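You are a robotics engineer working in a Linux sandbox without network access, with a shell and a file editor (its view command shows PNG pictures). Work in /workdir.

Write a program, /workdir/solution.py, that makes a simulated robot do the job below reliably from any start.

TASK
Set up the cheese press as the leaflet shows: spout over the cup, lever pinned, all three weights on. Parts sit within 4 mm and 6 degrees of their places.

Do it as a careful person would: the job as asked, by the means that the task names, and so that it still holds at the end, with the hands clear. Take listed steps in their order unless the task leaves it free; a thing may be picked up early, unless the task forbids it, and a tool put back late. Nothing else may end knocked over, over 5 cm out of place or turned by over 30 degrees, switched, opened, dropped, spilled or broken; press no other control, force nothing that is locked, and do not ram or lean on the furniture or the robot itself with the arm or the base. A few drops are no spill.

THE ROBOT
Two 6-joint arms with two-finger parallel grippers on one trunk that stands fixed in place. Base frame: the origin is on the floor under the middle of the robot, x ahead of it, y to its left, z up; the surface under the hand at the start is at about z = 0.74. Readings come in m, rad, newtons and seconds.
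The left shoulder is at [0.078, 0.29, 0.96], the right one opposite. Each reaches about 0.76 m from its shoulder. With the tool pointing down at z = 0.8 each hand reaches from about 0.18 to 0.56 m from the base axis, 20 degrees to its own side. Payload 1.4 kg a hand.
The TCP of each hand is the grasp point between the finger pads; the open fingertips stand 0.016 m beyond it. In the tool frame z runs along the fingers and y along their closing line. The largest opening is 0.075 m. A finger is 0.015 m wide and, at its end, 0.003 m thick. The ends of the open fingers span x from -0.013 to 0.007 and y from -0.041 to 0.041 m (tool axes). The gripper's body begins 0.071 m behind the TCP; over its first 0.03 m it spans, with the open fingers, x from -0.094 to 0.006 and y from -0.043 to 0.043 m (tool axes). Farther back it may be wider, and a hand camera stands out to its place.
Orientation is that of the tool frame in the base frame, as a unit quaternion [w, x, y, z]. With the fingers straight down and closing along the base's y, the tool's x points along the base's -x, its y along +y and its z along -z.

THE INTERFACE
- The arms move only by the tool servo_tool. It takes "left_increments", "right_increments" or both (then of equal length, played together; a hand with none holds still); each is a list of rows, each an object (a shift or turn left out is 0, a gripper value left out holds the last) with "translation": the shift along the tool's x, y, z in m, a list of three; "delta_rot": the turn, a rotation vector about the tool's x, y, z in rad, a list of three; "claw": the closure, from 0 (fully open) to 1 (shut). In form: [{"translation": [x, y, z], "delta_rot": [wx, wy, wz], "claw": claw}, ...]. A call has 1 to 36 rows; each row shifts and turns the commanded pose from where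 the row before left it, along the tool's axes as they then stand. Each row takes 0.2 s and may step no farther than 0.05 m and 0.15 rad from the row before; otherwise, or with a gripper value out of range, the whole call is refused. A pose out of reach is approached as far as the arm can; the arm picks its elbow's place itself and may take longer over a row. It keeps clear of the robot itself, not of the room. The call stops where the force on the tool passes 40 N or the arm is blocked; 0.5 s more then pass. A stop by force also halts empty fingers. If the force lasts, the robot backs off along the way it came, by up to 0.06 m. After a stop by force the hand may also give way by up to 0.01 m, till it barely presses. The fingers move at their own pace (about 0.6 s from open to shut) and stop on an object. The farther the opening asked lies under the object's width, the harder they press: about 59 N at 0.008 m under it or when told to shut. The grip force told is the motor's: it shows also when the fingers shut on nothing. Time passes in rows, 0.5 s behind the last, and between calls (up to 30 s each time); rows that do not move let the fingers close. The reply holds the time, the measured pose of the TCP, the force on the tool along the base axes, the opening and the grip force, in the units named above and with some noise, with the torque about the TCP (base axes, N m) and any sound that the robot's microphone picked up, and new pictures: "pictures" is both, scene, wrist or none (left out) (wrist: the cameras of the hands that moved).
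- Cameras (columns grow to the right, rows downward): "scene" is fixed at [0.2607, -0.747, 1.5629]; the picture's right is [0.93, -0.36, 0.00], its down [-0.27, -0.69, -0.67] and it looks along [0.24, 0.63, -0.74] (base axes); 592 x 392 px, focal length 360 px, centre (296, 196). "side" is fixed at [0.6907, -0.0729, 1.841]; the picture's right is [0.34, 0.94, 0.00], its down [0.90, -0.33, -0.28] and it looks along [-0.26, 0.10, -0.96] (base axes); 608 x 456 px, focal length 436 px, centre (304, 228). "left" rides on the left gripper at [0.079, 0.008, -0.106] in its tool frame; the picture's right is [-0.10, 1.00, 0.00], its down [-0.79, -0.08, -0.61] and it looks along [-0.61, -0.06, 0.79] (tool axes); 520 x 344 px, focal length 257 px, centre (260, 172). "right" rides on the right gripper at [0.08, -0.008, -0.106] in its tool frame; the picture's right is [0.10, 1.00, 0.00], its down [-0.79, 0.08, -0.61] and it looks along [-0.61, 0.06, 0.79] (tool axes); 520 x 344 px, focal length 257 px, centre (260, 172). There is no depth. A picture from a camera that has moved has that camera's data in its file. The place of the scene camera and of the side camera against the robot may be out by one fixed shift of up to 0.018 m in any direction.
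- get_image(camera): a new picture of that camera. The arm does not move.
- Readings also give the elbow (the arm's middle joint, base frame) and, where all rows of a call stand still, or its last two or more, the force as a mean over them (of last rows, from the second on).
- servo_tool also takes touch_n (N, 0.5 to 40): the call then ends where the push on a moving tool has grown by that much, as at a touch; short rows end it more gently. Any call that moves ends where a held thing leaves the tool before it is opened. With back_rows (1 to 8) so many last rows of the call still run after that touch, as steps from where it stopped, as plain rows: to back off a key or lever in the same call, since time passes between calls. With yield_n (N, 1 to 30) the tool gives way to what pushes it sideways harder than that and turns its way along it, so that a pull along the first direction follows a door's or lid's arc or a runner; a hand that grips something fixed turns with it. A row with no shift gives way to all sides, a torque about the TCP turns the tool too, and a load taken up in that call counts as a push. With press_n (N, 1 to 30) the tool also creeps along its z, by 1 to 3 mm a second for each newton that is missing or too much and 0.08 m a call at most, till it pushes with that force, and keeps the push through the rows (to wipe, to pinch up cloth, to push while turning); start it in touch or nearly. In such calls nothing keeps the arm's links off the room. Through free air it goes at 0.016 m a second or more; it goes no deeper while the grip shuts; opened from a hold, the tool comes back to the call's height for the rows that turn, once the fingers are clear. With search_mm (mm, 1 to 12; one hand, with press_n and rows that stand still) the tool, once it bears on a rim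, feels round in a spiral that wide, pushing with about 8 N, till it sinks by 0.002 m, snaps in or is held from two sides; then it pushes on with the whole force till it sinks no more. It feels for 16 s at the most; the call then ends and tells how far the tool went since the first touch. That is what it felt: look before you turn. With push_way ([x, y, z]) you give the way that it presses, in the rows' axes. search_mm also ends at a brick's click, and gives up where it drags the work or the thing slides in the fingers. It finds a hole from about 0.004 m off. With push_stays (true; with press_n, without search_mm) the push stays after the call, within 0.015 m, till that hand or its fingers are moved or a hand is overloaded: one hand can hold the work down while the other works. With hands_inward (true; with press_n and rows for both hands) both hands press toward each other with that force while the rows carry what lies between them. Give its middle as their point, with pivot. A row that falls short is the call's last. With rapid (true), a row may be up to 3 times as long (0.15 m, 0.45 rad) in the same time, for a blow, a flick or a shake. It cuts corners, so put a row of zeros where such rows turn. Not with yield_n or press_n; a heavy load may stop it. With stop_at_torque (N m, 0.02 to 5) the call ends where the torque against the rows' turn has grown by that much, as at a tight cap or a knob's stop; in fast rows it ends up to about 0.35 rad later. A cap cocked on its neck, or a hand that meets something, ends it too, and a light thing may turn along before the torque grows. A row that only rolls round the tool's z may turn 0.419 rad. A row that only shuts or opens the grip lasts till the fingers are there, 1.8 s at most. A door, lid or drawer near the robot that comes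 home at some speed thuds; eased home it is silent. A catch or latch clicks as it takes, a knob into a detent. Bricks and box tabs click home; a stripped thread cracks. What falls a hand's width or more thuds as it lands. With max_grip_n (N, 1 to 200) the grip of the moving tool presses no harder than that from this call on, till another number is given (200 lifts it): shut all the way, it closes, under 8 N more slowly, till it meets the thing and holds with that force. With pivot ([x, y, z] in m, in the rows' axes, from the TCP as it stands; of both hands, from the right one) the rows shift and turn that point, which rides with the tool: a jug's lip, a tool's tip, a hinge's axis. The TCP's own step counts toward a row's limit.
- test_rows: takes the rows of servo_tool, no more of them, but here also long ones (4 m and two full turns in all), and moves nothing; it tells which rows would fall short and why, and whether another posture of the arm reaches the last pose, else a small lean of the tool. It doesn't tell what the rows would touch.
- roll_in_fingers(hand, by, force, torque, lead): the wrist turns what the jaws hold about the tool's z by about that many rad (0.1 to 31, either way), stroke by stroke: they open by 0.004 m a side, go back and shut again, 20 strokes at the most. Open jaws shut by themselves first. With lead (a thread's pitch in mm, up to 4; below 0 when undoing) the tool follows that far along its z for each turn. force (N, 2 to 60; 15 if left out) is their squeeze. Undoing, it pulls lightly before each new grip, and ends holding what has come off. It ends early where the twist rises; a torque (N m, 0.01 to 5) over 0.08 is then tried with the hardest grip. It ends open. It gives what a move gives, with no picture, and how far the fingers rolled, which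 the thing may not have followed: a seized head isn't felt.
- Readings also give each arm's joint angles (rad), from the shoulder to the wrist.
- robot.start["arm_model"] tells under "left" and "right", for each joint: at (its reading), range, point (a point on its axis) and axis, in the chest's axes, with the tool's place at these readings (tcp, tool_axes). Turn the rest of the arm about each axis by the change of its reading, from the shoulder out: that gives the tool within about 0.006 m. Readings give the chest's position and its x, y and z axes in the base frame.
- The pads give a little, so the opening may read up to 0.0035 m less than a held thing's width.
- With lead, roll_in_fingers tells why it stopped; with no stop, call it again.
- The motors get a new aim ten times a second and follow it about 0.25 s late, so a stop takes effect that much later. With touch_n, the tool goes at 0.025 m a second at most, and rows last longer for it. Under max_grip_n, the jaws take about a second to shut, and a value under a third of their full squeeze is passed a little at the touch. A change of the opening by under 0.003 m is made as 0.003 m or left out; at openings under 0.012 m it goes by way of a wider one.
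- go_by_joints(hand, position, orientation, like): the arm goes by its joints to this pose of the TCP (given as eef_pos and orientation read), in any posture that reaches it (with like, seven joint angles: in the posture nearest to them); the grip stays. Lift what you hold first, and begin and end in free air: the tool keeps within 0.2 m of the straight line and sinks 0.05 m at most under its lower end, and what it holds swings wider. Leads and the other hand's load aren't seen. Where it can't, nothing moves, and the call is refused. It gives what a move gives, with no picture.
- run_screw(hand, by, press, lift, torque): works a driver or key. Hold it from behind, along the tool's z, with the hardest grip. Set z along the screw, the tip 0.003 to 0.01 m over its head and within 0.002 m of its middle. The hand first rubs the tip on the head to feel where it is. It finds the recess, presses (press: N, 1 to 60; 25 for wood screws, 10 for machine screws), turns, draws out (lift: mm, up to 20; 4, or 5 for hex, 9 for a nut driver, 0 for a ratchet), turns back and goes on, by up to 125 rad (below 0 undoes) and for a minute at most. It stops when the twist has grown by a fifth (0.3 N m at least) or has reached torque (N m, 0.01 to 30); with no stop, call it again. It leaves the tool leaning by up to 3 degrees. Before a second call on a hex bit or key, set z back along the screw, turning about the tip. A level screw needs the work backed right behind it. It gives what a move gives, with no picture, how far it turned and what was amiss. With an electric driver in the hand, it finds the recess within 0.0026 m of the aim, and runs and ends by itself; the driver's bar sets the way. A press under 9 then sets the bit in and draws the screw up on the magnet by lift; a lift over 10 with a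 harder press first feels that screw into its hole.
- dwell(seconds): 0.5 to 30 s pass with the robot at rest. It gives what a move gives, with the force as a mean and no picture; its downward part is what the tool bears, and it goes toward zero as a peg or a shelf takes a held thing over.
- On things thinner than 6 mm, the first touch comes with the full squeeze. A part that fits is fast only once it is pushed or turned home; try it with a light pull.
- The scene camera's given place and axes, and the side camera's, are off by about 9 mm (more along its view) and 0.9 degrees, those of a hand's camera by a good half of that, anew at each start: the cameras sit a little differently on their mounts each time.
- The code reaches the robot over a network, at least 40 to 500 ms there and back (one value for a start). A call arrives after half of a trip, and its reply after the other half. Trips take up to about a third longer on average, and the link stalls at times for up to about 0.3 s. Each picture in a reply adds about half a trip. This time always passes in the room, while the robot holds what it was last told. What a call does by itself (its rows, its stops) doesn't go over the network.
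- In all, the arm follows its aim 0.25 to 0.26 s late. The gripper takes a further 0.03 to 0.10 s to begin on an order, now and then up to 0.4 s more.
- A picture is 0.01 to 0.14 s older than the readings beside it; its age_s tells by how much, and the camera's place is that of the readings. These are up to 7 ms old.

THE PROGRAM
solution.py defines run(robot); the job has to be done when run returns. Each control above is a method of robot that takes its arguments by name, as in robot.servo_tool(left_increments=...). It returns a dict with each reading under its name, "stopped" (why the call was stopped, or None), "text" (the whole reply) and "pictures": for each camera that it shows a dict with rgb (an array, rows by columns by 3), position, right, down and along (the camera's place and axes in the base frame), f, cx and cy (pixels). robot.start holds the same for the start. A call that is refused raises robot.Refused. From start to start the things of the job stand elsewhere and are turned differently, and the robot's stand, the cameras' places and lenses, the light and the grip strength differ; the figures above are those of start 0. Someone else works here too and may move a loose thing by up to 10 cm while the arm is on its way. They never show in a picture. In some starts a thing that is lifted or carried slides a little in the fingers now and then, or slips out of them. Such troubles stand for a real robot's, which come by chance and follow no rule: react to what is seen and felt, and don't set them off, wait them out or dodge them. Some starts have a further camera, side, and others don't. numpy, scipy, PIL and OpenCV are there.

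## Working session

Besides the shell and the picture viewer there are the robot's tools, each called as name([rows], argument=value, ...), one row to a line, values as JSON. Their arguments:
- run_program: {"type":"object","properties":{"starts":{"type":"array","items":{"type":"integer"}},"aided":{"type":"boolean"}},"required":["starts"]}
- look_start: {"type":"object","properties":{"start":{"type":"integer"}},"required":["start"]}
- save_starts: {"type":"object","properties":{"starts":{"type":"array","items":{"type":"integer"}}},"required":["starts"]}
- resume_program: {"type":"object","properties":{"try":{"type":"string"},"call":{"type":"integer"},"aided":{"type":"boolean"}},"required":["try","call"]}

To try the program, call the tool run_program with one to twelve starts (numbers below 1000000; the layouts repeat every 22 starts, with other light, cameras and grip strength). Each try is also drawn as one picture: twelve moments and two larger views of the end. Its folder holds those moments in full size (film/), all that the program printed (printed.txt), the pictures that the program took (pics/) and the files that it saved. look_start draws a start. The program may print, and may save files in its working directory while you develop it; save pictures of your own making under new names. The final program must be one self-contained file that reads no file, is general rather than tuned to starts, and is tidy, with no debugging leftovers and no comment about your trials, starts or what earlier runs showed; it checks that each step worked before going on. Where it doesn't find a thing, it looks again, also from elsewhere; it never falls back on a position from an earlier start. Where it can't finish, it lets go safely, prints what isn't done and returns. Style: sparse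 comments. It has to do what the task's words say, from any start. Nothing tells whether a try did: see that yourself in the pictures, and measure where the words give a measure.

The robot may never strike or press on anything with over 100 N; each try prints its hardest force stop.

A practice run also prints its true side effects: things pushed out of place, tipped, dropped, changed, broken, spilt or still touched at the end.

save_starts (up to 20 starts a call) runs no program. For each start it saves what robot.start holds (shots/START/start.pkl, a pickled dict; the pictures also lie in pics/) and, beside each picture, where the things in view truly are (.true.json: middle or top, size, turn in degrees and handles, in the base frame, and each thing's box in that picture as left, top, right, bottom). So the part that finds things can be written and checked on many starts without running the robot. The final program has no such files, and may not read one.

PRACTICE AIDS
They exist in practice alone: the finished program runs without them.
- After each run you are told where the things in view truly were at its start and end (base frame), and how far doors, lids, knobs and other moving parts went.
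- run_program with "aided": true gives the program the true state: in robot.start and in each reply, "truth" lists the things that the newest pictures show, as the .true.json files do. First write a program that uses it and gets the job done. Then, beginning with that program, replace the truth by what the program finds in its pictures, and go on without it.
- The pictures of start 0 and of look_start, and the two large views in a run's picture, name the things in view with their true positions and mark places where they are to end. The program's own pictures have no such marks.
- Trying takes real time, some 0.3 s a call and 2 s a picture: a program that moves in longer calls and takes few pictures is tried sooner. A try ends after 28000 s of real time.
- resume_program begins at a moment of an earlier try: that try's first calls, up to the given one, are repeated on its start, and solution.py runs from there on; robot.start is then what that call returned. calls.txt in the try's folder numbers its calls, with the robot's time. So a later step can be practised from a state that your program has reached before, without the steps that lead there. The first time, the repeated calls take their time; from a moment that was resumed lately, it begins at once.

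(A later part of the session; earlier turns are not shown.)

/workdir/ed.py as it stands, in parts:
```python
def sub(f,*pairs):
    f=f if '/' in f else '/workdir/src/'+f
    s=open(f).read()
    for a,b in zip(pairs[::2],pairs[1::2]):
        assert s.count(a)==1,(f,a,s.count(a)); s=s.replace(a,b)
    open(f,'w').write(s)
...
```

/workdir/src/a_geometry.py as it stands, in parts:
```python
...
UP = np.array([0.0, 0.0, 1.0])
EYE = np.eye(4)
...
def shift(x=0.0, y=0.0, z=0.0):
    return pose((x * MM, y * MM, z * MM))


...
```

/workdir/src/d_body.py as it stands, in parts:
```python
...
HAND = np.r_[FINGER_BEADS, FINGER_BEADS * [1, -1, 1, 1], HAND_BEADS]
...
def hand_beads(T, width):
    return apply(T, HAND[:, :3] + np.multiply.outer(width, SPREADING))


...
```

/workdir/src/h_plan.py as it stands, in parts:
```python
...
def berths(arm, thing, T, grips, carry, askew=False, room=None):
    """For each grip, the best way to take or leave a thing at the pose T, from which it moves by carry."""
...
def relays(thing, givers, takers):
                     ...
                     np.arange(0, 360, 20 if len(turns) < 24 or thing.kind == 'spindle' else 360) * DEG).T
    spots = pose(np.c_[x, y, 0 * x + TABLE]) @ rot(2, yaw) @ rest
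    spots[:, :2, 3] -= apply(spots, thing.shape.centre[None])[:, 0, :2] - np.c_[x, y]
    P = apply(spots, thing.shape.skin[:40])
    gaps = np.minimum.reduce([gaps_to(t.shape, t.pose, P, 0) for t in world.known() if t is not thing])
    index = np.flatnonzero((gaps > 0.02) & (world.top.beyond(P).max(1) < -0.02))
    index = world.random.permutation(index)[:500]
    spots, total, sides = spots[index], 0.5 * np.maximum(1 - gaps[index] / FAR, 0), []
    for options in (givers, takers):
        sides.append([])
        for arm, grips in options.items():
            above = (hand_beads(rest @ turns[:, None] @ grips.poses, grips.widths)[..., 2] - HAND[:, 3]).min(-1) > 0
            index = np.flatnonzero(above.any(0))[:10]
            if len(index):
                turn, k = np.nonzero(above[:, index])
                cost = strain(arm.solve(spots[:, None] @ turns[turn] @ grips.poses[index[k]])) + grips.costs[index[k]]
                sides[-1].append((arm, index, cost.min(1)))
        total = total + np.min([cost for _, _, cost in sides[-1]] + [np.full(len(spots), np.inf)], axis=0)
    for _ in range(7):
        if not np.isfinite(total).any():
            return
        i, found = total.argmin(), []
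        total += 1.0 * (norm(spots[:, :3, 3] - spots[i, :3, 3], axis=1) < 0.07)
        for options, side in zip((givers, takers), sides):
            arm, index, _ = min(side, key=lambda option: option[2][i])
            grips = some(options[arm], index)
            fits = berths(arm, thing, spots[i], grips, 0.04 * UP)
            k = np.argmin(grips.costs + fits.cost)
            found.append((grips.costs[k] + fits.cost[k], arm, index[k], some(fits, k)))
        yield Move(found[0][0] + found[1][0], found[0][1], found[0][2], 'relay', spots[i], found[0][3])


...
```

```bash
cd /workdir && cat src/i_pilot.py
```

```text
# ------------------------------------------------------- moving and looking

MOST_LEAD = np.r_[[0.016] * 3, [0.06] * 3]


def apart(A, B):
    """Shift and turn from A to B, along the room's axes."""
    return np.r_[B[:3, 3] - A[:3, 3], twist_of(B @ inv(A))[3:]]


def led(T, lead):
    return pose(T[..., :3, 3] + lead[..., :3], nudge(lead)[..., :3, :3] @ T[..., :3, :3])


def viewpoints(arm, points, near, far, n=5000):
    """Postures in which the camera has one of the points in the free part of its picture."""
    random = arm.world.random
    H = heading(*random.uniform((-120, 0, -110), (120, 105, 110), (n, 3)).T)
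    spots = unit(np.c_[random.uniform((-0.5, -0.45), (0.5, -0.12), (n, 2)), np.ones(n)]) * random.uniform(near, far, (n, 1))
    spots = (H[:, :3, :3] @ apply(arm.camera.local, spots)[..., None])[..., 0]
    Q = arm.solve(pose(random.choice(points, n) - spots) @ H)
    return Q[(slack(Q) > 0.2) & (np.abs(Q[:, 4] - HALF) < 1.0)]


class Pilot:
    def __init__(self, robot):
        self.robot, self.world = robot, World(robot.start)
        self.views = []

    def servo(self, paths, opening=None, **options):
        """Plays the commanded poses of one arm or both, and comes to rest."""
        paths, rows = {arm: np.concatenate([[arm.command], poses]) for arm, poses in paths.items()}, {}
        for arm, poses in paths.items():
            rows[arm] = [{'translation': t[:3].tolist(), 'delta_rot': t[3:].tolist()}
                         for t in twist_of(inv(poses[:-1]) @ poses[1:])] + [{}]
            if opening is not None:
                rows[arm][0]['claw'] = float(np.clip(1 - opening / WIDEST, 0, 1))
        for part in np.array_split(np.arange(len(poses)), 1 + (len(poses) - 1) // 36):
            reply = self.robot.servo_tool(**{arm.name + '_increments': [rows[arm][i] for i in part] for arm in rows}, **options)
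            fault = reply['stopped'] or any('reach' in key for key in reply) and 'out of reach'
            for arm, poses in paths.items():
                arm.read(reply, joints_for(arm.side, poses[part]))
                arm.command = poses[min(part[-1] + 1, len(poses) - 1)]
                if fault:
                    arm.command, arm.lead = arm.reading, np.zeros(6)
            if fault:
                raise Trouble(fault)

    def grip(self, arm, opening, **options):
        self.servo({arm: [arm.command]}, opening, **options)

    def travel(self, arm, goal, opening=None):
        """Goes by a free way to a posture."""
        stops = route(arm, goal, arm.width if opening is None else opening) if slack(goal) > 0 else None
        if stops is None:
            raise Trouble('no free way')
        Q = np.concatenate([np.linspace(a, b, 30, endpoint=False) for a, b in zip([arm.q] + stops, stops)] + [[goal]])
        T = chain(arm.side, Q)[6]
        tips = apply(T @ arm.held.local, arm.held.shape.skin[:4]) if arm.held else T[:, None, :3, 3]
        effort = np.maximum.reduce([norm(np.diff(T[:, :3, 3], axis=0), axis=1) / 0.032,
                                    norm(np.diff(tips, axis=0), axis=2).max(1) / 0.04,
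                                    turn_of(inv(T[:-1]) @ T[1:]) / 0.12, np.abs(np.diff(Q, axis=0)).max(1) / 0.12])
        done = np.r_[0, np.cumsum(effort)]
        effort = effort * (1 + np.exp(-done[:-1]) + 1.5 * np.exp(done[1:] - done[-1])) * (1.25 if arm.held else 1)
        done = np.r_[0, np.cumsum(effort + 1e-9)]
        times = np.linspace(0, done[-1], 2 + int(done[-1]))[1:]
        Q = np.stack([np.interp(times, done, column) for column in Q.T], 1)
        fading = np.outer(np.exp(-times / 4), apart(arm.aim(arm.q), arm.command))
        self.servo({arm: led(arm.aim(Q), fading)}, opening)
        lag = apart(arm.aim(arm.q), arm.command)
        arm.lead = 0.7 * lag
        if (np.abs(lag) > 0.8 * MOST_LEAD).any():
            arm.command, arm.lead = arm.aim(arm.q), np.zeros(6)

    def park(self, arm):
        if not arm.held and np.abs(arm.q - arm.home).max() > 0.1:
            self.travel(arm, arm.home, WIDEST)

    def shove(self, arm, moves, point=np.zeros(3), step=0.004, brace=None):
        """Moves the tool straight through true poses, at each of which it pushes with a force at a point.

        The arm given as brace pushes back as hard."""
        paths = {each: [each.command] for each in (arm, brace) if each}
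        for T, force in moves:
            q = arm.solve(T)
            if slack(q) < -0.04:
                raise Trouble('out of reach')
            aims = {arm: led(arm.aim(q, force, point), arm.lead)}
            if brace:
                back = brace.aim(brace.q, -force, apply(inv(brace.tool) @ arm.tool, point))
                aims[brace] = back @ inv(brace.aim(brace.q)) @ brace.command
            change = norm(np.reshape([apart(paths[each][-1], aims[each]) for each in aims], (-1, 2, 3)), axis=2)
            for each, aim in aims.items():
                paths[each] += list(between(paths[each][-1], aim, 1 + int((change / (step, 0.06)).max())))
        self.servo({each: poses[1:] for each, poses in paths.items()})

    def glide(self, arm, T, learn=0.7, step=0.014):
        """Moves the tool straight toward a true pose, and learns by how much the command has to lead."""
        self.shove(arm, [(T, np.zeros(3))], step=step)
        arm.lead = np.clip(arm.lead + learn * (apart(arm.aim(arm.q), arm.command) - arm.lead), -MOST_LEAD, MOST_LEAD)

    def bring(self, arm, T, within, marks=np.zeros((1, 3)), most=4, weights=np.ones((3, 3)) * np.eye(3)):
        """Glides until the marks, given in the tool's frame, are near enough to where the pose T has them."""
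        for _ in range(most):
            miss = norm((apply(arm.tool, marks) - apply(T, marks)) @ weights, axis=1).max()
            if miss < within and turn_of(inv(T) @ arm.tool) < 1.2 * DEG:
                return
            self.glide(arm, T)
        if norm(arm.tool[:3, 3] - T[:3, 3]) > 0.012:
            raise Trouble('the hand is held up')

    def snap(self, arm):
        view = View(self.world, arm, self.robot.get_image(camera=arm.name)['pictures'][arm.name])
        self.views = self.views[-11:] + [view]
        return view

    def follow(self, view, thing, closely):
        """Tracks a thing in a picture, allowing for some slip if it isn't just where it was."""
        if thing.holder:
            thing.loosen(spread((0.3, 0.05, 0.3), (0.1, 0.4, 0.1)), thing.holder.tool)
            A = adjoint(inv(thing.local))
            slip = A @ spread((6, 1, 6), (3, 12, 3)) @ A.T
        else:
            slip = about_middle(thing.shape, thing.pose, spread((7, 7, 1.5), (1, 1, min(12, 0.6 / thing.shape.radius))))
        return track(view, thing, slip, 0.78 if closely else 0.35)

    def look(self, arm, *wanted):
        """Takes a picture and brings the known things up to date; gives those that were seen."""
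        view, seen = self.snap(arm), []
        eye = view.pose[:3, 3]
        things = sorted(self.world.known(), key=lambda t: norm(t.middle - eye) / t.shape.radius ** 0.5)
        for thing in things:
            if thing in wanted or len(seen) < 6 and norm(thing.middle - eye) < 0.55:
                state = self.follow(view, thing, thing in wanted)
                seen += [thing] * bool(state)
                if state is False and not thing.holder and not thing.fitted:
                    self.mislay(thing)
        view.pose = arm.camera.pose
        return seen

    def mislay(self, thing):
        thing.known = False

    def view_from(self, arm, Q, rate, keep_off=None, most=70):
        """Goes to the free posture among Q that has the best rating; tells whether there was one."""
        Q = Q[:600]
        Q = Q[Room(arm).clearance(Q, WIDEST) > 0.024]
        if keep_off is not None and len(Q):
            Q = Q[gaps_between(body_beads(arm.frames(Q), WIDEST), RADII, *keep_off) > 0.03]
        Q = Q[:most]
        rates = np.array([rate(Eye(self.world, arm, T, WIDEST), q) for T, q in zip(arm.frames(Q)[6], Q)])
        rates = rates * np.exp(-0.08 * norm((Q - arm.q) * PACE, axis=1))
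        for i in np.argsort(-rates)[:3]:
            if rates[i] > 0 and route(arm, Q[i], WIDEST):
                self.travel(arm, Q[i], WIDEST)
                return True
        return False

    def overhead(self, arm, points, near, far):
        """Viewpoints at which the hand stays above anything that may stand on the table."""
        Q = viewpoints(arm, points, near, far, 9000)
        T = arm.frames(Q)[6]
        return Q[(lowest(arm, Q) > CRUISE + 0.01) & (T[:, 0, 3] < 0.62) & (T[:, 2, 2] < -0.6)]

    def calibrate(self, arm):
        """Learns the arm's errors from the base of the press, seen in unlike postures."""
        base, used = self.world.base, []

        def rate(eye, q):
            novelty = min(norm((q - p) * (0.7, 1, 1, 1, 1.3, 1)) for p in used)
            return min(eye.sight(base.shape, base.pose, eye.screens(base), 60).weight.sum(), 700) * min(novelty, 1.3)

        for x, y, yaw, pitch in ((0.4, 0.08, 25, 16), (0.46, -0.02, 15, 25), (0.44, 0.16, 60, 22), (0.33, -0.03, 5, 12)) * 2:
            if not base.known or not used:
                self.travel(arm, joints_for(arm.side, pose((x, -arm.side * y, 1.03)) @ heading(arm.side * yaw, pitch)), WIDEST)
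            elif not self.view_from(arm, self.overhead(arm, [base.middle - 0.05 * UP], 0.28, 0.42), rate):
                continue
            view = self.snap(arm)
            if not (base.known and track(view, base) and base.share > 0.5):
                base.known = False
                if not (find([view], base, roughly=True) and track(view, base)):
                    continue
                used = used[:2]
            used.append(arm.q)
            if len(used) == 5:
                break
        if len(used) < 3:
            raise Trouble('the base of the press was not found')

    def scan(self, arm, cells, wanted):
        """Takes the picture that shows most of the places which are still wanted."""
        def shown(eye):
            index = eye.shows(cells, eye.screens())
            return index, np.minimum(0.38 / norm(cells[index] - eye.pose[:3, 3], axis=1), 1.1) ** 3

        def rate(eye, _):
            index, sharpness = shown(eye)
            return np.minimum(wanted[index], 1) @ sharpness

        points = cells[(wanted > 0.5 * wanted.max()) & (arm.side * cells[:, 1] < 0.15)]
        if not len(points) or not self.view_from(arm, self.overhead(arm, points, 0.28, 0.45), rate):
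            return False
        self.look(arm)
        index, sharpness = shown(self.views[-1])
        wanted[index] *= np.exp(-0.9 * sharpness)
        return True

    def survey(self):
        world = self.world
        cells = grid(np.arange(0.19, 0.82, 0.04), np.arange(-0.56, 0.57, 0.04), [TABLE + 0.012])
        wanted, views = np.ones(len(cells)), []
        for arm in world.arms:
            find_mount(View(world, arm, self.robot.start['pictures'][arm.name]))
        self.park(world.left)
        for arm in world.arms[::-1]:
            self.calibrate(arm)
            views.append(self.views[-1])
            for _ in range(5):
                if not world.base.known:
                    self.calibrate(arm)
                views += self.views[-1:] * self.scan(arm, cells, wanted)
            self.park(arm)
        world.top = Top(views)
        for name in SEARCH_ORDER * 2:
            if not world.things[name].known:
                find(views, world.things[name])

    def seek(self, thing, near=None):
        """Looks for a thing, first near where it was and then everywhere, until it is found."""
        world, views = self.world, self.views[-1:]
        cells = grid(np.arange(0.17, 0.86, 0.035), np.arange(-0.6, 0.61, 0.035), [TABLE + 0.012])
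        cells = cells[world.top.beyond(cells) < 0]
        wanted = 0.1 + (0 * cells[:, 0] if near is None else np.exp(-(norm(cells - near, axis=1) / 0.13) ** 2))
        for count in range(10):
            free = [arm for arm in world.arms if not arm.held]
            arm = max(free, key=lambda arm: wanted @ np.exp(-3 * arm.side * cells[:, 1]))
            self.park(world.other(arm))
            if self.scan(arm, cells, wanted):
                views = views[-5:] + self.views[-1:]
                for other in world.things.values():
                    if not other.known and (other is thing or count == 1):
                        find(views, other, near if count < 3 and other is thing else None)
            if thing.known:
                return
        raise Trouble('not found')


SEARCH_ORDER = ['leaflet', 'bar', 'mold', 'pan', 'follower', 'lever', 'rack', 'post', 'cup', 'weight 1', 'weight 2',
                'weight 3', 'plunger', 'pin', 'spindle']
```

```bash
cd /workdir && cat src/j_job.py; cat dev/hooks.py build.py
```

```text
# ------------------------------------------------------------------ the job

class Step:
    """Where a part belongs on its support, how deep it goes in and with how much play; in mm and degrees."""

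    def __init__(self, name, support, at, depth, play, marks=((0, 0, 0),), way=-Z, lean=0, watched=False, squeeze=200):
        self.name, self.support, self.at, self.way = name, support, shift(*at), way
        self.depth, self.play, self.marks = depth * MM, play * MM, np.array(marks) * MM
        self.lean, self.watched, self.squeeze = lean * DEG, watched, squeeze


STEPS = [
    Step('cup', 'base', (0, -113, 5.5), 4.2, 2.0, squeeze=14),
    Step('pan', 'base', (0, 0, 48), 7, 1.3),
    Step('mold', 'pan', (0, 0, 4.5), 4.5, 1.3),
    Step('follower', 'mold', (0, 0, 37.3), 21.5, 2),
    Step('post', 'base', (90, 0, 26), 22, 1.5, [(0, -17, 0), (0, 17, 0)], lean=6.5, watched=True),
    Step('bar', 'base', (0, 0, 140), 68, 1.5, [(-90, 0, 0), (90, 0, 0)], watched=True),
    Step('plunger', 'bar', (0, 0, -16.5), 34.5, 1.5, [(-10, 0, 0), (10, 0, 0)], lean=6.5),
    Step('lever', 'base', (56, 0, 177), 31, 1.5, [(-146, 0, 0), (34, 0, 0)], watched=True),
    Step('pin', 'base', (-90, -8, 187), 42, 1.2, [(0, 33, 0)], Y),
    Step('spindle', 'lever', (145, 0, 1), 19, 1.2, lean=9, watched=True),
    *[Step(f'weight {n + 1}', 'spindle', (0, 0, 22 + 15 * n), 58 - 15 * n, 1.8) for n in range(3)]]
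HOVER = 0.022
LEVER = Step('lever', 'base', (56, 0, 177), 0, 0, [(-146, 0, 10)])


class Fit:
    """A held part on its way into its place."""

    def __init__(self, job, thing, step, berth):
        self.job, self.thing, self.step, self.arm = job, thing, step, thing.holder
        self.turn, self.axes = berth.grip @ thing.local, job.seat(step)[:3, :3]
        self.turn = thing.turns[turn_of(inv(self.turn) @ thing.turns).argmin()]
        self.way, self.brace = self.axes @ step.way, None

    def target(self, gap, offset=EYE):
        return self.job.seat(self.step, gap) @ offset @ self.turn @ inv(self.thing.local)

    @property
    def marks(self):
        return apply(self.thing.local @ inv(self.turn), self.step.marks)

    @property
    def gap(self):
        return -(apply(inv(self.job.seat(self.step)) @ self.arm.tool, self.marks) - self.step.marks).mean(0) @ self.step.way

    def line_up(self, gap, within, most, offset=EYE):
        self.job.bring(self.arm, self.target(gap, offset), within, self.marks, most, np.eye(3) - 0.75 * bool(gap) * np.outer(self.way, self.way))

    def shove(self, *moves):
        self.job.shove(self.arm, moves, self.marks.mean(0), brace=self.brace)

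    def tip_in(self):
        """Leans the part so that a corner dips into the hole, and slides it against the far walls."""
        depth, arm = self.step.depth, self.arm
        sides = unit(grid((-1, 1), (-1, 1), (0,)))
        leans = nudge(np.c_[0 * sides, np.cross(Z, sides) * self.step.lean])
        Q = arm.solve(self.target(depth, leans))
        k = np.argmin(np.minimum(strain(Q) + crowding(Room(arm).clearance(Q)), 50) + arm.world.random.random(4))
        start = pose(-sides[k] * (1.8 * MM + 0.1 * np.abs(self.step.marks).max())) @ leans[k]
        self.line_up(depth + 6 * MM, MM, 4, start)
        self.shove((self.target(depth - 4 * MM, start), 0 * self.way), (self.target(depth - 2 * MM, start), 2 * self.way))
        self.shove((self.target(depth - 2 * MM, leans[k]), 2 * self.way + 4 * self.axes @ sides[k]),
                   (self.target(depth - 5 * MM, between(EYE, leans[k], 2)[0]), 3 * self.way))
        return self.gap < depth - 3 * MM

    def sink(self):
        """Moves the part home, pushing and rocking where it sticks; tells whether it got there."""
        stalls, around = 0, unit(np.cross(self.way, self.axes[:, 0]))
        for _ in range(30):
            before = self.gap
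            if stalls < 2 and before > 2.5 * MM:
                gap = max(before - 11 * MM, min(before - 6 * MM, 3 * MM), -2 * MM)
                self.job.glide(self.arm, self.target(gap), 0.6, 4 * MM)
            else:
                rocking = [2.5 * (math.cos(a) * around + math.sin(a) * self.axes[:, 0]) for a in np.arange(6) * 1.257]
                push = self.way * (max(1.5, 2 * stalls - 1.5) if not self.brace else 3 * stalls)
                self.shove(*[(self.target(before - 2 * MM), push + more) for more in rocking * (stalls > 2) + [0]])
                self.shove((self.target(self.gap - MM), 0 * push))
                if self.gap < 2.5 * MM:
                    return True
            stalls = 0 if before - self.gap > 1.5 * MM else stalls + 1
            if stalls > 4 + 2 * bool(self.brace):
                break
        return False


class Job(Pilot):
    def seat(self, step, gap=0.0):
        T = self.world.things[step.support].pose @ pose(-gap * step.way) @ step.at
        if step.support in ('pan', 'mold'):
            T = pose(np.r_[self.world.base.pose[:2, 3] - T[:2, 3], 0] / 2) @ T
        return T

    def misfit(self, thing, step):
        """How far, and by what angle, a part is from its place."""
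        off = inv(self.seat(step)) @ thing.pose
        axis = 1 if thing.kind == 'pin' else 2
        turn = math.acos(min(off[axis, axis], 1)) if len(thing.turns) > 2 else turn_of(off @ thing.turns).min()
        centre = np.zeros(3) if thing.kind == 'pan' else thing.shape.middle
        return norm(apply(off, centre) - centre), turn

    def take(self, arm, thing, berth, squeeze):
        """Goes round a thing, watching it on the way, and grips it."""
        def target(gap):
            return thing.pose @ pose(gap * berth.way) @ berth.grip

        planned, seen = target(0), False
        self.travel(arm, arm.solve(target(STANDOFF)), berth.opening)
        for gap, within in ((0.02, 3 * MM), (0, 1.3 * MM)):
            seen |= thing in self.look(arm, thing)
            off = twist_of(inv(planned) @ target(0))
            if not thing.known or norm(off[:3]) > 7 * MM or norm(off[3:]) > 9 * DEG:
                if gap == 0:
                    self.glide(arm, pose(planned[:3, :3] @ inv(berth.grip)[:3, :3] @ berth.way * STANDOFF) @ planned)
                raise Trouble('it has moved')
            if not seen:
                thing.known = bool(thing.holder)
                raise Trouble('it is not to be seen')
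            self.bring(arm, target(gap), within)
        self.grip(arm, 0, max_grip_n=squeeze)
        if not -5.5 * MM < arm.width - berth.width < 4 * MM:
            self.let_go(arm, berth, thing.pose)
            thing.unsettle(5, 5)
            raise Trouble('the grip is amiss')

    def hold(self, arm, thing, berth):
        """Takes in that the thing is now centred between this hand's fingers."""
        thing.attach(arm)
        thing.local = thing.local @ berth.grip @ inv(berth.held)
        thing.loosen(spread((1, 2.5, 1), (2.5, 2, 2.5)), arm.tool)
        A = adjoint(berth.held)
        slack_y = 1.5 if berth.width < 6 * MM else 0.4
        self.world.assume(thing, arm, arm.tool @ inv(berth.held), A @ spread((8, slack_y, 8), (3 * slack_y, 20, 3 * slack_y)) @ A.T)
        arm.held, arm.gripped, thing.fitted = thing, arm.width, False

    def let_go(self, arm, berth, T):
        """Opens the fingers and draws them back from a thing at the pose T."""
        self.grip(arm, berth.opening, max_grip_n=200)
        self.glide(arm, pose(T[:3, :3] @ berth.way * STANDOFF) @ arm.tool)

    def watch_load(self, arm, *others):
        thing = arm.held
        if arm.emptied or thing not in self.look(arm, thing, self.world.base, *others):
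            raise Trouble('it is not seen in the hand')

    def spot(self, arm, thing, step, T):
        """Brings the free hand's camera to where it best sees the part meet its support."""
        world, worker = self.world, thing.holder
        support, marks = world.things[step.support], apply(T, step.marks)
        lateral = np.eye(3) - np.outer(*[support.pose[:3, :3] @ step.way] * 2)

        def information(eye):
            total = []
            for mark in marks:
                doubt = 0
                for each in (thing, support):
                    sight = eye.sight(each.shape, each.pose, eye.screens(each), 200)
                    A = sight.rates(np.zeros(6))[2][:, :3] @ each.pose[:3, :3].T * MM
                    weight = sight.weight * np.exp(-(norm(apply(each.pose, sight.rows[:, 0]) - mark, axis=1) / 0.045) ** 2)
                    doubt = doubt + np.linalg.inv(A.T @ (A * weight[:, None]) + 0.01 * np.eye(3))
                total.append(np.linalg.inv(doubt))
            return np.array(total)

        own = information(Eye(world, worker, worker.tool, worker.width)) + 0.5 * np.eye(3)
        path = worker.solve(np.array([self.seat(step, gap) for gap in (0, step.depth / 2)]) @ inv(self.seat(step)) @ T @ inv(thing.local))
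        path = path[slack(path) > 0]
        beads = body_beads(worker.frames(path), WIDEST).reshape(-1, 3)
        return self.view_from(
            arm, viewpoints(arm, marks, 0.15, 0.34),
            lambda eye, _: 1 / np.trace(lateral @ np.linalg.inv(own + information(eye)).sum(0)),
            (beads, np.tile(RADII, len(path))) if len(path) else None)

    def grip_lever(self, arm, beside):
        """Takes hold of the lever in its forks, near the pin but clear of the hand that brings it."""
        lever = self.world.things['lever']
        grips = grips_for(lever)
        fits = berths(arm, lever, lever.pose, grips, 0.01 * UP, room=Room(arm, [lever], beside))
        cost = fits.cost + 6 * np.abs(fits.grip[:, 0, 3] + 0.1)
        if np.isinf(cost.min()):
            raise Trouble('the lever cannot be held')
        berth = some(fits, cost.argmin())
        self.take(arm, lever, berth, 200)
        self.hold(arm, lever, berth)
        return berth

    def fit(self, arm, thing, step, berth):
        """Lowers or pushes the held part into its place."""
        world, fit = self.world, Fit(self, thing, step, berth)
        support, other, watched = world.things[step.support], world.other(arm), False

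        def observe():
            support.unsettle((0.15, 0.15, 0.05), (0.02, 0.02, 0.05))
            self.watch_load(arm, support, *[other.held] * bool(other.held))
            if watched:
                self.look(other, thing, support, *[other.held] * bool(other.held))

        self.travel(arm, arm.solve(fit.target(step.depth + HOVER)))
        self.watch_load(arm, support)
        if thing.kind == 'pin':
            berth_of_lever, fit.brace, watched = self.grip_lever(other, arm.solve(fit.target(0))), other, True
        for attempt in range(4):
            if fit.brace:
                for _ in range(2):
                    observe()
                    Fit(self, other.held, LEVER, berth_of_lever).line_up(0, 0.6 * MM, 4)
            elif step.watched or attempt:
                watched |= self.spot(other, thing, step, self.seat(step, step.depth) @ fit.turn)
            fit.line_up(step.depth + 9 * MM, 2 * MM, 2)
            observe()
            lead = arm.lead
            if not step.lean:
                fit.line_up(step.depth + 4 * MM, 0.5 * step.play, 5)
            if not step.lean or fit.tip_in():
                fit.sink()
            arm.lead = lead
            self.glide(arm, arm.tool, 0)
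            observe()
            if fit.gap < 3 * MM or fit.gap < step.depth - 3 * MM and fit.sink():
                break
            arm.lead = lead
            self.glide(arm, fit.target(step.depth + HOVER), 0.3, 0.008)
        else:
            raise Trouble('it does not go in')
        arm.lead = lead
        if fit.brace:
            self.set_free(other, other.held, berth_of_lever, other.held.pose, world.base)
        self.set_free(arm, thing, berth, self.seat(step), world.base)
        for each in (arm, other)[:1 + watched]:
            self.look(each, thing, support)

    def set_free(self, arm, thing, berth, T, parent=None):
        arm.held = None
        self.glide(arm, arm.tool, 0)
        thing.attach(parent)
        thing.unsettle(1, 1.5)
        self.let_go(arm, berth, T)

    def put_down(self, arm, thing, T, berth):
        """Sets the held thing on the table at the pose T."""
        turn = berth.grip @ thing.local
        self.travel(arm, arm.solve(shift(z=35) @ T @ berth.grip))
        self.watch_load(arm)
        self.bring(arm, shift(z=8) @ T @ turn @ inv(thing.local), 2 * MM)
        self.glide(arm, shift(z=-6) @ T @ turn @ inv(thing.local), 0, 4 * MM)
        self.set_free(arm, thing, berth, T)
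        lay_down(thing, 2)
        self.look(arm, thing)

    def hand_over(self, giver, thing, move, squeeze):
        taker = self.world.other(giver)
        self.travel(giver, giver.solve(move.at @ inv(thing.local)))
        self.watch_load(giver)
        self.take(taker, thing, move.second, squeeze)
        T = thing.pose
        self.grip(giver, move.berth.opening, max_grip_n=200)
        giver.held = None
        self.hold(taker, thing, move.second)
        self.let_go(giver, move.berth, T)
        self.park(giver)

    def advance(self, thing, step):
        """Makes the next move that brings a part nearer to its place."""
        world, seat = self.world, self.seat(step)
        carry = -(seat[:3, :3] @ step.way) * (step.depth + HOVER)
        lift = carry if norm(thing.pose[:3, 3] - seat[:3, 3]) < step.depth + 0.01 else 0.045 * UP
        move = plan(thing, seat, carry, lift, [world.left] if thing.kind == 'pin' else world.arms)
        arm = move.arm
        self.park(world.other(arm))
        if not thing.holder:
            self.take(arm, thing, move.first, step.squeeze)
            self.hold(arm, thing, move.first)
            self.glide(arm, pose(lift) @ arm.tool, 0.5, 0.01)
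            self.watch_load(arm)
        elif move.kind == 'relay':
            self.put_down(arm, thing, move.at, move.berth)
        elif move.kind == 'handover':
            self.hand_over(arm, thing, move, step.squeeze)
        else:
            self.fit(arm, thing, step, move.berth)
            far, turn = self.misfit(thing, step)
            thing.fitted = far < 3.5 * MM + 4 * MM * (thing.kind == 'lever') and turn < 4.5 * DEG
            if not thing.fitted:
                raise Trouble('it is not in its place')
            level = self.seat(step) @ thing.turns[turn_of(inv(thing.pose) @ self.seat(step) @ thing.turns).argmin()]
            if thing.kind not in ('pin', 'lever'):
                world.assume(thing, world.base, level, spread((step.play / MM,) * 2 + (1,), (0.5, 0.5, 90)))

    def mount(self, step):
        thing, troubles = self.world.things[step.name], 0
        for _ in range(20):
            try:
                for needed in (self.world.base, thing):
                    if not needed.known:
                        self.seek(needed, needed.middle if needed.middle[2] > 0.7 else None)
                self.advance(thing, step)
            except Trouble as trouble:
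                self.recover(thing, trouble)
                troubles += 1
            if thing.fitted or troubles > 7:
                break
        return thing.fitted

    def recover(self, thing, trouble):
        arm = thing.holder
        if arm and arm.emptied:
            thing.attach(None)
            arm.held, thing.known = None, False

    def assemble(self):
        for step in STEPS:
            if not self.world.things[step.name].fitted and not self.mount(step):
                print('Not done:', step.name)
                return


def run(robot):
    job = Job(robot)
    job.survey()
    job.assemble()
import re, resource, pickle as _pickle, time as _time, traceback as _tb, os as _os
cv2.setNumThreads(1)
np.set_printoptions(precision=1, suppress=True, linewidth=200)
RESUME = UPTO = None
LIMIT, PATCH = 1500, ''
_NAME = {'cheese press base': 'base', 'guide post': 'post', 'cross bar': 'bar', 'plunger': 'plunger', 'press lever': 'lever', 'pivot pin': 'pin', 'weight spindle': 'spindle', 'iron weight': 'weight', 'follower': 'follower', 'whey cup': 'cup', 'curd mold': 'mold', 'drip pan': 'pan'}
_tap = None


def say(*a):
    if _tap: print('%4d %6.1f' % (_tap.n, _tap.clock), *a, file=_tap.text, flush=True)


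class Tap:
    def __init__(s, robot):
        global _tap
        s.robot, s.start, s.Refused, s.n, s.clock, s.last = robot, robot.start, robot.Refused, 0, 0, robot.start
        s.f, s.text, _tap = open('log.pkl', 'wb'), open('log.txt', 'w'), s
        s.keep('start', {}, robot.start)

    def keep(s, *rec):
        _pickle.dump((s.n, *rec), s.f); s.f.flush()

    def __getattr__(s, name):
        def call(**k):
            if s.clock > LIMIT: raise SystemExit
            r = getattr(s.robot, name)(**k)
            s.n += 1; s.clock = r.get('clock', s.clock); s.last = r
            s.keep(name, k, {**r, 'pictures': {c: {**p, 'rgb': cv2.imencode('.jpg', p['rgb'], [1, 97, cv2.IMWRITE_JPEG_SAMPLING_FACTOR, cv2.IMWRITE_JPEG_SAMPLING_FACTOR_444])[1]} for c, p in r.get('pictures', {}).items()}})
            extra = {x: v for x, v in r.items() if v and not x.startswith(('left_', 'right_', 'chest')) and x not in ('clock', 'text', 'pictures', 'truth') and 'allow a turn' not in x and not x.startswith('stop') or x == 'stopped' and v}
            if extra: say('   !!', name, extra)
            return r
        return call


def _wrap(owner, name, before=None, after=None):
    f = owner[name] if isinstance(owner, dict) else getattr(owner, name)
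    def g(*a, **k):
        if before: say(before(*a, **k))
        t0 = _time.process_time()
        r = f(*a, **k)
        if after: say(after(r, *a, **k), '[%.1fs]' % (_time.process_time() - t0) if _time.process_time() - t0 > 1.5 else '')
        return r
    owner.__setitem__(name, g) if isinstance(owner, dict) else setattr(owner, name, g)


def _err(t):
    c = [np.array(x['centre']) for x in _tap.last.get('truth') or [] if _NAME.get(x['name']) == t.kind]
    if not c: return ''
    e = min((t.middle - x for x in c), key=norm) * 1e3
    return '(%.1f %.1f %.1f)' % tuple(e) if norm(e) > 1.5 or t.holder else ''


def _looked(seen, job, arm, *wanted):
    w = job.world
    _tap.keep('look', arm.name, dict(cam=arm.camera.pose, tools=[a.tool for a in w.arms], beads=[body_beads(a.links, a.width) for a in w.arms], things={t.name: t.pose for t in w.known()}))
    return '    look %s ' % arm.name[0] + ' '.join('%s%s%.0f%s' % (t.name[:3], ':' if t in seen else '?', 100 * (getattr(t, 'share', 0) or 0), _err(t)) for t in w.things.values() if t in seen or t in wanted)


def _glid(r, job, arm, T, *a, **k):
    f = _tap.last[arm.name + '_contact_force']
    return '      glide %s off %s lead %s F %s' % (arm.name[0], apart(T, arm.tool) * 1e3, arm.lead[:3] * 1e3, np.array(f))


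def _at(arm, T): return '%s (%.3f %.3f %.3f) pitch %.0f' % (arm.name, *T[:3, 3], math.acos(-T[2, 2]) / DEG)


_g = globals()
_wrap(Pilot, 'look', after=_looked)
_wrap(Pilot, 'glide', after=_glid)
_wrap(Pilot, 'travel', after=lambda r, j, arm, *a: '    travel ' + _at(arm, arm.tool))
_wrap(Pilot, 'grip', after=lambda r, j, arm, o, **k: '    grip %s %.1f -> %.1f mm %.0f N' % (arm.name, o * 1e3, arm.width * 1e3, _tap.last[arm.name + '_finger_force']))
_wrap(Pilot, 'mislay', lambda j, t: '  MISLAID ' + t.name)
_wrap(Pilot, 'seek', lambda j, t, *a: '  SEEK ' + t.name)
_wrap(Pilot, 'calibrate', after=lambda r, j, a: '  calibrated %s dq %s t %s base %s' % (a.name, a.errors[:6] / DEG, a.errors[11:14] * 1e3, _err(j.world.base)))
_wrap(_g, 'find', after=lambda r, v, t, *a, **k: '  find %s %s %s tilt %.0f %s %s' % (t.name, r, t.middle * 1e3, math.acos(min(1, t.pose[2, 2])) / DEG, _err(t) if r else '', ' '.join('%.2f/%.2f' % d for d in sorted(t.debug)[::-1][:3])))
_wrap(_g, 'plan', after=lambda m, t, *a, **k: '  plan %s: %s cost %.1f %s' % (t.name, m.kind, m.cost, _at(m.arm, t.pose @ m.first.grip)))
_wrap(Job, 'recover', lambda j, t, e: '  TROUBLE %s: %s' % (t.name, e))
_wrap(Job, 'misfit', after=lambda r, j, t, s: '  misfit %s %.1f mm %.1f deg' % (t.name, r[0] * 1e3, r[1] / DEG))
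_wrap(Fit, 'shove', after=lambda r, f, *m: '      shove %s gap %.1f off %s F %s' % (m[-1][1], f.gap * 1e3, apart(f.target(f.gap), f.arm.tool)[[0, 1, 3, 4, 5]] * 1e3, np.array(_tap.last[f.arm.name + '_contact_force'])))
for _n in ('sink', 'tip_in'): _wrap(Fit, _n, after=lambda r, f, _n=_n: '    %s %s gap %.1f' % (_n, r, f.gap * 1e3))
_wrap(Job, 'grip_lever', after=lambda b, j, a, q: '  LEVER held at %s' % (b.grip[:3, 3] * 1e3))
for _n in ('take', 'fit', 'put_down', 'hand_over'): _wrap(Job, _n, lambda j, a, t, *x, _n=_n: '  %s %s %s' % (_n.upper(), t.name, a.name))


class _P(_pickle.Pickler):
    def persistent_id(s, o):
        if isinstance(o, type) and _g.get(o.__name__) is o and o.__module__ == Job.__module__: return 'c' + o.__name__
        if isinstance(o, Shape): return 's' + next(k for k, v in SHAPES.items() if v is o)
        if isinstance(o, (Tap, View)): return 'r'


class _U(_pickle.Unpickler):
    def persistent_load(s, i): return _g[i[1:]] if i[0] == 'c' else SHAPES[i[1:]] if i[0] == 's' else None


_mount = Job.mount


def _mount_saved(job, step, *a, **k):
    if UPTO and STEPS.index(step) >= UPTO: raise SystemExit
    with open('ck_%d_%.2f.pkl' % (_tap.n, _tap.clock), 'wb') as f: _P(f).dump((_tap.n, job))
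    say('STEP', step.name)
    r = _mount(job, step, *a, **k)
    say('DONE' if r else 'FAILED', step.name)
    return r


Job.mount, _run = _mount_saved, run


def run(robot):
    tap = Tap(robot)
    try:
        if robot.start['clock'] > 0:
            import glob
            found = [p for p in glob.glob('/workdir/runs/*_start%s/ck_*_*.pkl' % re.search(r'start(\d+)', _os.getcwd()).group(1)) if abs(float(p[:-4].split('_')[-1]) - robot.start['clock']) < 0.9]
            say('resume', robot.start['clock'], found)
            tap.n, job = _U(open(RESUME or sorted(found)[0], 'rb')).load()
            tap.clock = robot.start['clock']; exec(PATCH)
            job.robot, job.views = tap, []
            job.assemble()
        else:
            _run(tap)
    except SystemExit:
        pass
    except Exception:
        say(_tb.format_exc()); print(_tb.format_exc()[-600:])
    say('END cpu %.0f mem %d' % (_time.process_time(), resource.getrusage(0).ru_maxrss / 1e3))
"""build.py [final | NAME]: concatenates src/*.py (+ dev/hooks.py + dev/NAME.py) into solution.py"""
import sys,glob
def source(): return ''.join(open(f).read() for f in sorted(glob.glob('/workdir/src/*.py')))
if __name__=='__main__':
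    s=source()
    if sys.argv[1]!='final':
        s+='\n\n'+open('/workdir/dev/hooks.py').read()
        for n in sys.argv[1:]:
            if '=' in n: s+='\n'+n+'\n'
            elif n!='dev': s+='\n\n'+open(f'/workdir/dev/{n}.py').read()
    compile(s,'solution.py','exec')
    open('/workdir/solution.py','w').write(s.rstrip()+'\n')
    print(len(s.splitlines()),'lines')
```

```bash
cd /workdir && cat ed.py lg.sh lf.sh && cat t_pin.py && cat v/plan.txt | head -70
```

```text
def sub(f,*pairs):
    f=f if '/' in f else '/workdir/src/'+f
    s=open(f).read()
    for a,b in zip(pairs[::2],pairs[1::2]):
        assert s.count(a)==1,(f,a,s.count(a)); s=s.replace(a,b)
    open(f,'w').write(s)
def cut(f,a,b,new):
    f=f if '/' in f else '/workdir/src/'+f
    s=open(f).read(); assert s.count(a)==1,(f,a,s.count(a)); i=s.index(a); j=s.index(b,i) if b else len(s)
    open(f,'w').write(s[:i]+new+s[j:])
#!/bin/bash
# lg.sh RUN [starts]: short story of a dev run
for d in /workdir/runs/$1_start${2:-*}; do echo "== $(basename $d)"; grep -E 'STEP|TROUBLE|FAILED|END|MISLAID|SEEK|!!|Error|misfit|PUT_DOWN|HAND_OVER' $d/log.txt | awk '{if($3=="STEP"){printf "\n%s@%s/%d ",$4,$1,$2}else{n=$1;$1="";$2="";gsub(/ +/," ");printf "|%s%s", n, substr($0,1,70)}}' | cut -c1-${W:-420}; echo; done
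#!/bin/bash
# lf.sh RUN_startS from to keep-regex : log lines, only the named things
awk -v a=$2 -v b=$3 '$1>=a && $1<=b' /workdir/runs/$1/log.txt | python3 -c "
import sys,re
keep=sys.argv[1].split(',')
for l in sys.stdin:
    l=re.sub(r' (\w{3})[:?]\d+(\([^)]*\))?',lambda m:m.group(0) if m.group(1) in keep else '',l)
    l=re.sub(r'^ *(\d+) +(\d+)\.\d',r'\1',l); l=re.sub(r'\[ +','[',re.sub(' +',' ',l)).replace('. ',' ')
    if len(sys.argv)>2 and 'glide' in l: continue
    print(l.rstrip()[:200])
" ${4:-bas} $5
from lv import *
vs=views_at('010_start0',[478,480,485,487,538,545])
def shape(R,y0,y1,r,tip,b,ph=30):
    return Shape(Block([(R*math.cos(a),y,R*math.sin(a)) for a in (np.arange(6)*60+ph)*DEG for y in (y0,y1)],BRASS),rod(r,(y1,tip),BRASS,ALONG_Y,(0,b)))
def score(p,keep=False):
    sh=shape(*p);o=[]
    for v,w,_ in vs:
        t=w.things['pin'];t.shape=sh
        T,s=max((fit([v],t,t.pose,spread(c,c),600) for c in (1.5,4)),key=lambda f:f[1]);o.append(s)
        if keep:t.local=T
    return np.array(o)
p=[10.4,-33,-8.7,3.8,33,1.5]; print(score(p+[0])); print(score(p,True)); print(score(p,True))
for i,vals in ((0,(9.6,10,10.4,10.8,11.2)),(2,(-10,-9,-8,-7)),(3,(3.5,3.75,4,4.25)),(4,(31.5,33,34.5)),(5,(.5,1,1.5,2))):
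    r=[score(p[:i]+[x]+p[i+1:]).mean() for x in vals];p[i]=vals[int(np.argmax(r))];print(i,vals,np.round(r,3))
for r in records('010_start0'):
    if r[0]==478 and r[1]=='get_image': print([t for t in r[3]['truth'] if 'pin' in t['name']])
L0 base [0.49 0.08] | pin L15(7.0) RELAY L45(2.5)>L45(2.2)
L1 base [0.56 0.13]
L2 base [0.61 0.02]
L3 base [0.53 0.16]
L4 base [0.53 0.06] | pos R60(1.8)~>R60(0.4) | pin L0(5.0) RELAY L45(2.6)>L45(2.2) | spi R34(4.1) RELAY R11(0.0)>R60(0.0)
L5 base [ 0.49 -0.02] | plu L60(3.3)~~>L60(0.0) | pin R45(4.9) RELAY L45(2.5)>L45(2.2)
L6 base [0.57 0.05] | pos R75(3.8)~>R75(1.8) | pin R15(4.8) RELAY L45(2.5)>L45(2.2) | wei FAIL
L7 base [0.55 0.12] | pin L0(4.7) RELAY L45(2.5)>L45(2.2) | spi R39(4.6) RELAY R11(0.0)>R60(0.0)
L8 base [0.5  0.13] | wei R15(6.3) RELAY L45(1.0)>L45(0.5)
L9 base [0.51 0.1 ] | lev R0(3.7) RELAY L45(1.4)>L45(0.2) | pin L15(5.3) RELAY L45(2.6)>L45(2.2) | spi R34(4.0) RELAY R11(0.0)>R60(0.0)
L10 base [0.56 0.14] | plu R0(2.1) RELAY L60(0.1)>L60(0.0) | pin R0(4.8) RELAY L45(2.5)>L45(2.2)
L11 base [0.54 0.06] | pin L30(3.7)>L30(3.0)
L12 base [0.58 0.13] | plu R45(2.1) RELAY L60(0.1)>L60(0.0) | pin L30(3.6)>L30(3.0)
L13 base [ 0.64 -0.01] | pan L0(5.6) RELAY L45(2.3)>L45(1.5) | plu FAIL | lev R20(7.6)~ HAND>L90(1.0) | pin R15(4.8) RELAY L45(2.5)>L45(2.2)
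L14 base [ 0.53 -0.03] | pin R0(4.8) RELAY L45(2.5)>L45(2.2)
L15 base [0.59 0.14] | pan L0(5.6) RELAY L15(2.2)>L15(1.5) | pos R90(2.1)~>R90(0.2) | pin L0(5.0) RELAY L45(2.6)>L45(2.2)
L16 base [ 0.64 -0.  ] | pos FAIL | plu R45(2.1) RELAY L60(0.1)>L60(0.0) | lev R30(6.9) HAND>L90(4.4)
L17 base [0.51 0.09] | bar L45(4.4)>L45(3.0) | pin L0(4.7) RELAY L45(2.5)>L45(2.2)
L18 base [0.59 0.14] | plu R60(2.2) RELAY L60(0.1)>L60(0.0) | pin R15(4.9) RELAY L45(2.5)>L45(2.2)
L19 base [ 0.48 -0.04] | pin L0(5.0) RELAY L45(2.6)>L45(2.2)
L20 base [0.62 0.15] | plu L60(2.9)~>L60(0.0)
L21 base [0.54 0.01]
```

View /workdir/start0/pics/000_scene.png

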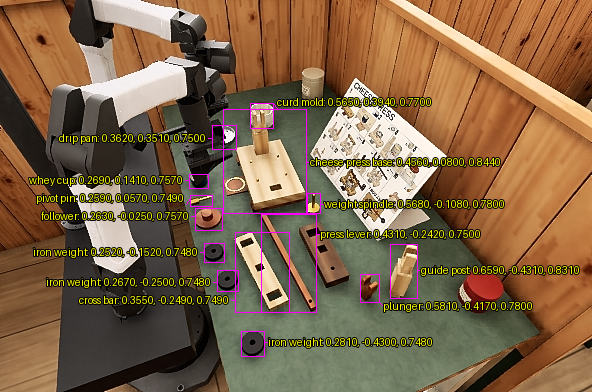

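```bash
cd /workdir && python - <<'E'
from ed import *
sub('h_plan.py',"""    for options in (givers, takers):
        sides.append([])
        for arm, grips in options.items():
            above = (hand_beads(rest @ turns[:, None] @ grips.poses, grips.widths)[..., 2] - HAND[:, 3]).min(-1) > 0
""","""    parties = (givers, shift(z=3)), (takers, EYE)
    for options, up in parties:
        sides.append([])
        for arm, grips in options.items():
            above = (hand_beads(up @ rest @ turns[:, None] @ grips.poses, grips.widths)[..., 2] - HAND[:, 3]).min(-1) > 0
""","""        for options, side in zip((givers, takers), sides):""","""        for (options, up), side in zip(parties, sides):""",
"fits = berths(arm, thing, spots[i], grips, 0.04 * UP)","fits = berths(arm, thing, up @ spots[i], grips, 0.04 * UP)")
E
python build.py dev LIMIT=1300; ls runs/012_start0/ runs/010_start0; tail -30 runs/012_start0/log.txt | cut -c1-200
```

```text
2250 lines
runs/010_start0:
calls.txt
ck_408_572.10.pkl
ck_441_626.60.pkl
ck_475_671.60.pkl
film
film.png
log.pkl
log.txt
pics
printed.txt
solution.py

runs/012_start0/:
calls.txt
ck_441_626.60.pkl
ck_473_671.40.pkl
film
film.png
log.pkl
log.txt
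pics
printed.txt
solution.py
 468  667.1     look l bas:83(3.6 -10.4 0.1) lea:90 bar:72(4.2 -10.4 -0.2) lev:92(4.8 -9.7 -1.0) 
 469  668.6       glide r off [ 0.2  0.  -0.   0.3 -1.8  0. ] lead [-2.6  2.2  0.1] F [-0.4 -0.6  0.7] 
 470  669.8     grip right 45.5 -> 45.5 mm 0 N 
 471  671.4       glide r off [-1.6  3.3 -6.3 -4.  12.1 11.9] lead [-1.9  0.9  4.4] F [-5.3  0.1 -1.8] 
 472  671.4     look r bas:79(3.6 -10.3 0.1) lea:99 pan:69(3.5 -9.9 -0.2) pos:65(3.7 -10.2 0.3) bar:74(4.3 -10.3 -0.2) lev:81(4.1 -9.4 0.2) 
 473  671.4     look l bas:79(3.7 -10.3 0.1) lea:90 bar:70(4.3 -10.3 -0.1) lev:94(4.3 -9.6 0.3) 
 473  671.4   misfit lever 2.3 mm 2.9 deg 
 473  671.4 DONE lever
 473  671.4 STEP pin
 473  671.4   plan pin: relay cost 7.6 left (0.242 0.043 0.759) pitch 15 
 474  678.3     travel right (0.295 -0.459 1.034) pitch 13 
 474  678.3   TAKE pin left
 475  683.3     travel left (0.257 0.045 0.813) pitch 15 
 476  683.3     look l bas:70(3.4 -10.4 -0.1) rac:90 cup:55(3.0 -9.8 0.1) pin:69(2.3 -10.1 -0.3) wei:99(3.1 -11.7 -0.5) 
 477  685.0       glide l off [-0.3  0.1  0.9 -4.   2.3  4.5] lead [ 0.7 -0.6 -1.6] F [0.2 0.1 1.6] 
 478  685.0     look l bas:72(3.3 -10.4 -0.1) pin:68(2.2 -10.2 -0.0) 
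 479  686.5       glide l off [ 0.4  0.  -0.  -4.8 -0.7 -2.6] lead [ 0.4 -0.7 -1.6] F [-0.2 -0.3  0.7] 
 480  687.8     grip left 0.0 -> 19.8 mm 59 N 
 481  689.6       glide l off [-2.   1.4 -4.5  9.9  9.  -1.1] lead [ 1.3 -1.4  0.6] F [-0.1  0.5 -1.7] 
 482  689.6     look l bas:64(3.3 -10.4 -0.2) pin:88(2.5 -10.6 1.1) wei:99(3.1 -11.7 -0.5) 
 482  689.6   TROUBLE pin: no way to grip it
 482  689.6   TROUBLE pin: no way to grip it
 482  689.6   TROUBLE pin: no way to grip it
 482  689.6   TROUBLE pin: no way to grip it
 482  689.6   TROUBLE pin: no way to grip it
 482  689.6   TROUBLE pin: no way to grip it
 482  689.6   TROUBLE pin: no way to grip it
 482  689.6   TROUBLE pin: no way to grip it
 482  689.6 FAILED pin
 482  689.6 END cpu 9 mem 267
```

resume_program(try="012_start0", call=473, aided=true)

```text
start 0: the program ran to its end; ended at 852 s after 79 calls; force stops 0; side effects: press pin is still touched; picture: runs/013_start0/film.png
truly, at the start (base frame, m): cheese press base middle [0.456, 0.08, 0.844], turned -93.0 degrees; whey cup middle [0.269, 0.141, 0.757], turned 34.0 degrees; drip pan middle [0.362, 0.351, 0.75], turned -96.0 degrees; curd mold middle [0.565, 0.394, 0.77], turned -19.0 degrees; follower middle [0.263, -0.025, 0.757], turned -35.0 degrees; guide post middle [0.659, -0.431, 0.831], turned -35.0 degrees; cross bar middle [0.355, -0.249, 0.749], turned -84.0 degrees; plunger middle [0.581, -0.417, 0.78], turned 13.0 degrees; press lever middle [0.431, -0.242, 0.75], turned -86.0 degrees; pivot pin middle [0.259, 0.057, 0.749], turned -86.0 degrees; weight spindle middle [0.568, -0.108, 0.78], turned 150.0 degrees; iron weight middle [0.252, -0.152, 0.748], turned -16.0 degrees; iron weight middle [0.267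, -0.25, 0.748], turned -92.0 degrees; iron weight middle [0.281, -0.43, 0.748], turned -65.0 degrees
truly, at the end (base frame, m): cheese press base middle [0.587, 0.3, 0.844], turned -82.0 degrees; whey cup middle [0.506, 0.287, 0.763], turned 73.0 degrees; drip pan middle [0.6, 0.302, 0.798], turned -81.0 degrees; curd mold middle [0.62, 0.305, 0.822], turned -45.0 degrees; follower middle [0.621, 0.304, 0.847], turned 6.0 degrees; guide post middle [0.632, 0.216, 0.857], turned 99.0 degrees; cross bar middle [0.618, 0.304, 0.889], turned -82.0 degrees; plunger middle [0.618, 0.305, 0.904], turned 98.0 degrees; press lever middle [0.626, 0.25, 0.927], turned -82.0 degrees; pivot pin middle [0.589, 0.391, 0.926], turned -81.0 degrees; weight spindle middle [0.568, -0.108, 0.78], turned 150.0 degrees; iron weight middle [0.252, -0.152, 0.748], turned -16.0 degrees; iron weight middle [0.267, -0.25, 0.748], turned -92.0 degrees; iron weight middle [0.281, -0.43, 0.748], turned -65.0 degrees; salt crock middle [0.825, 0.5, 0.795], turned -75.0 degrees
Not done: pin
```

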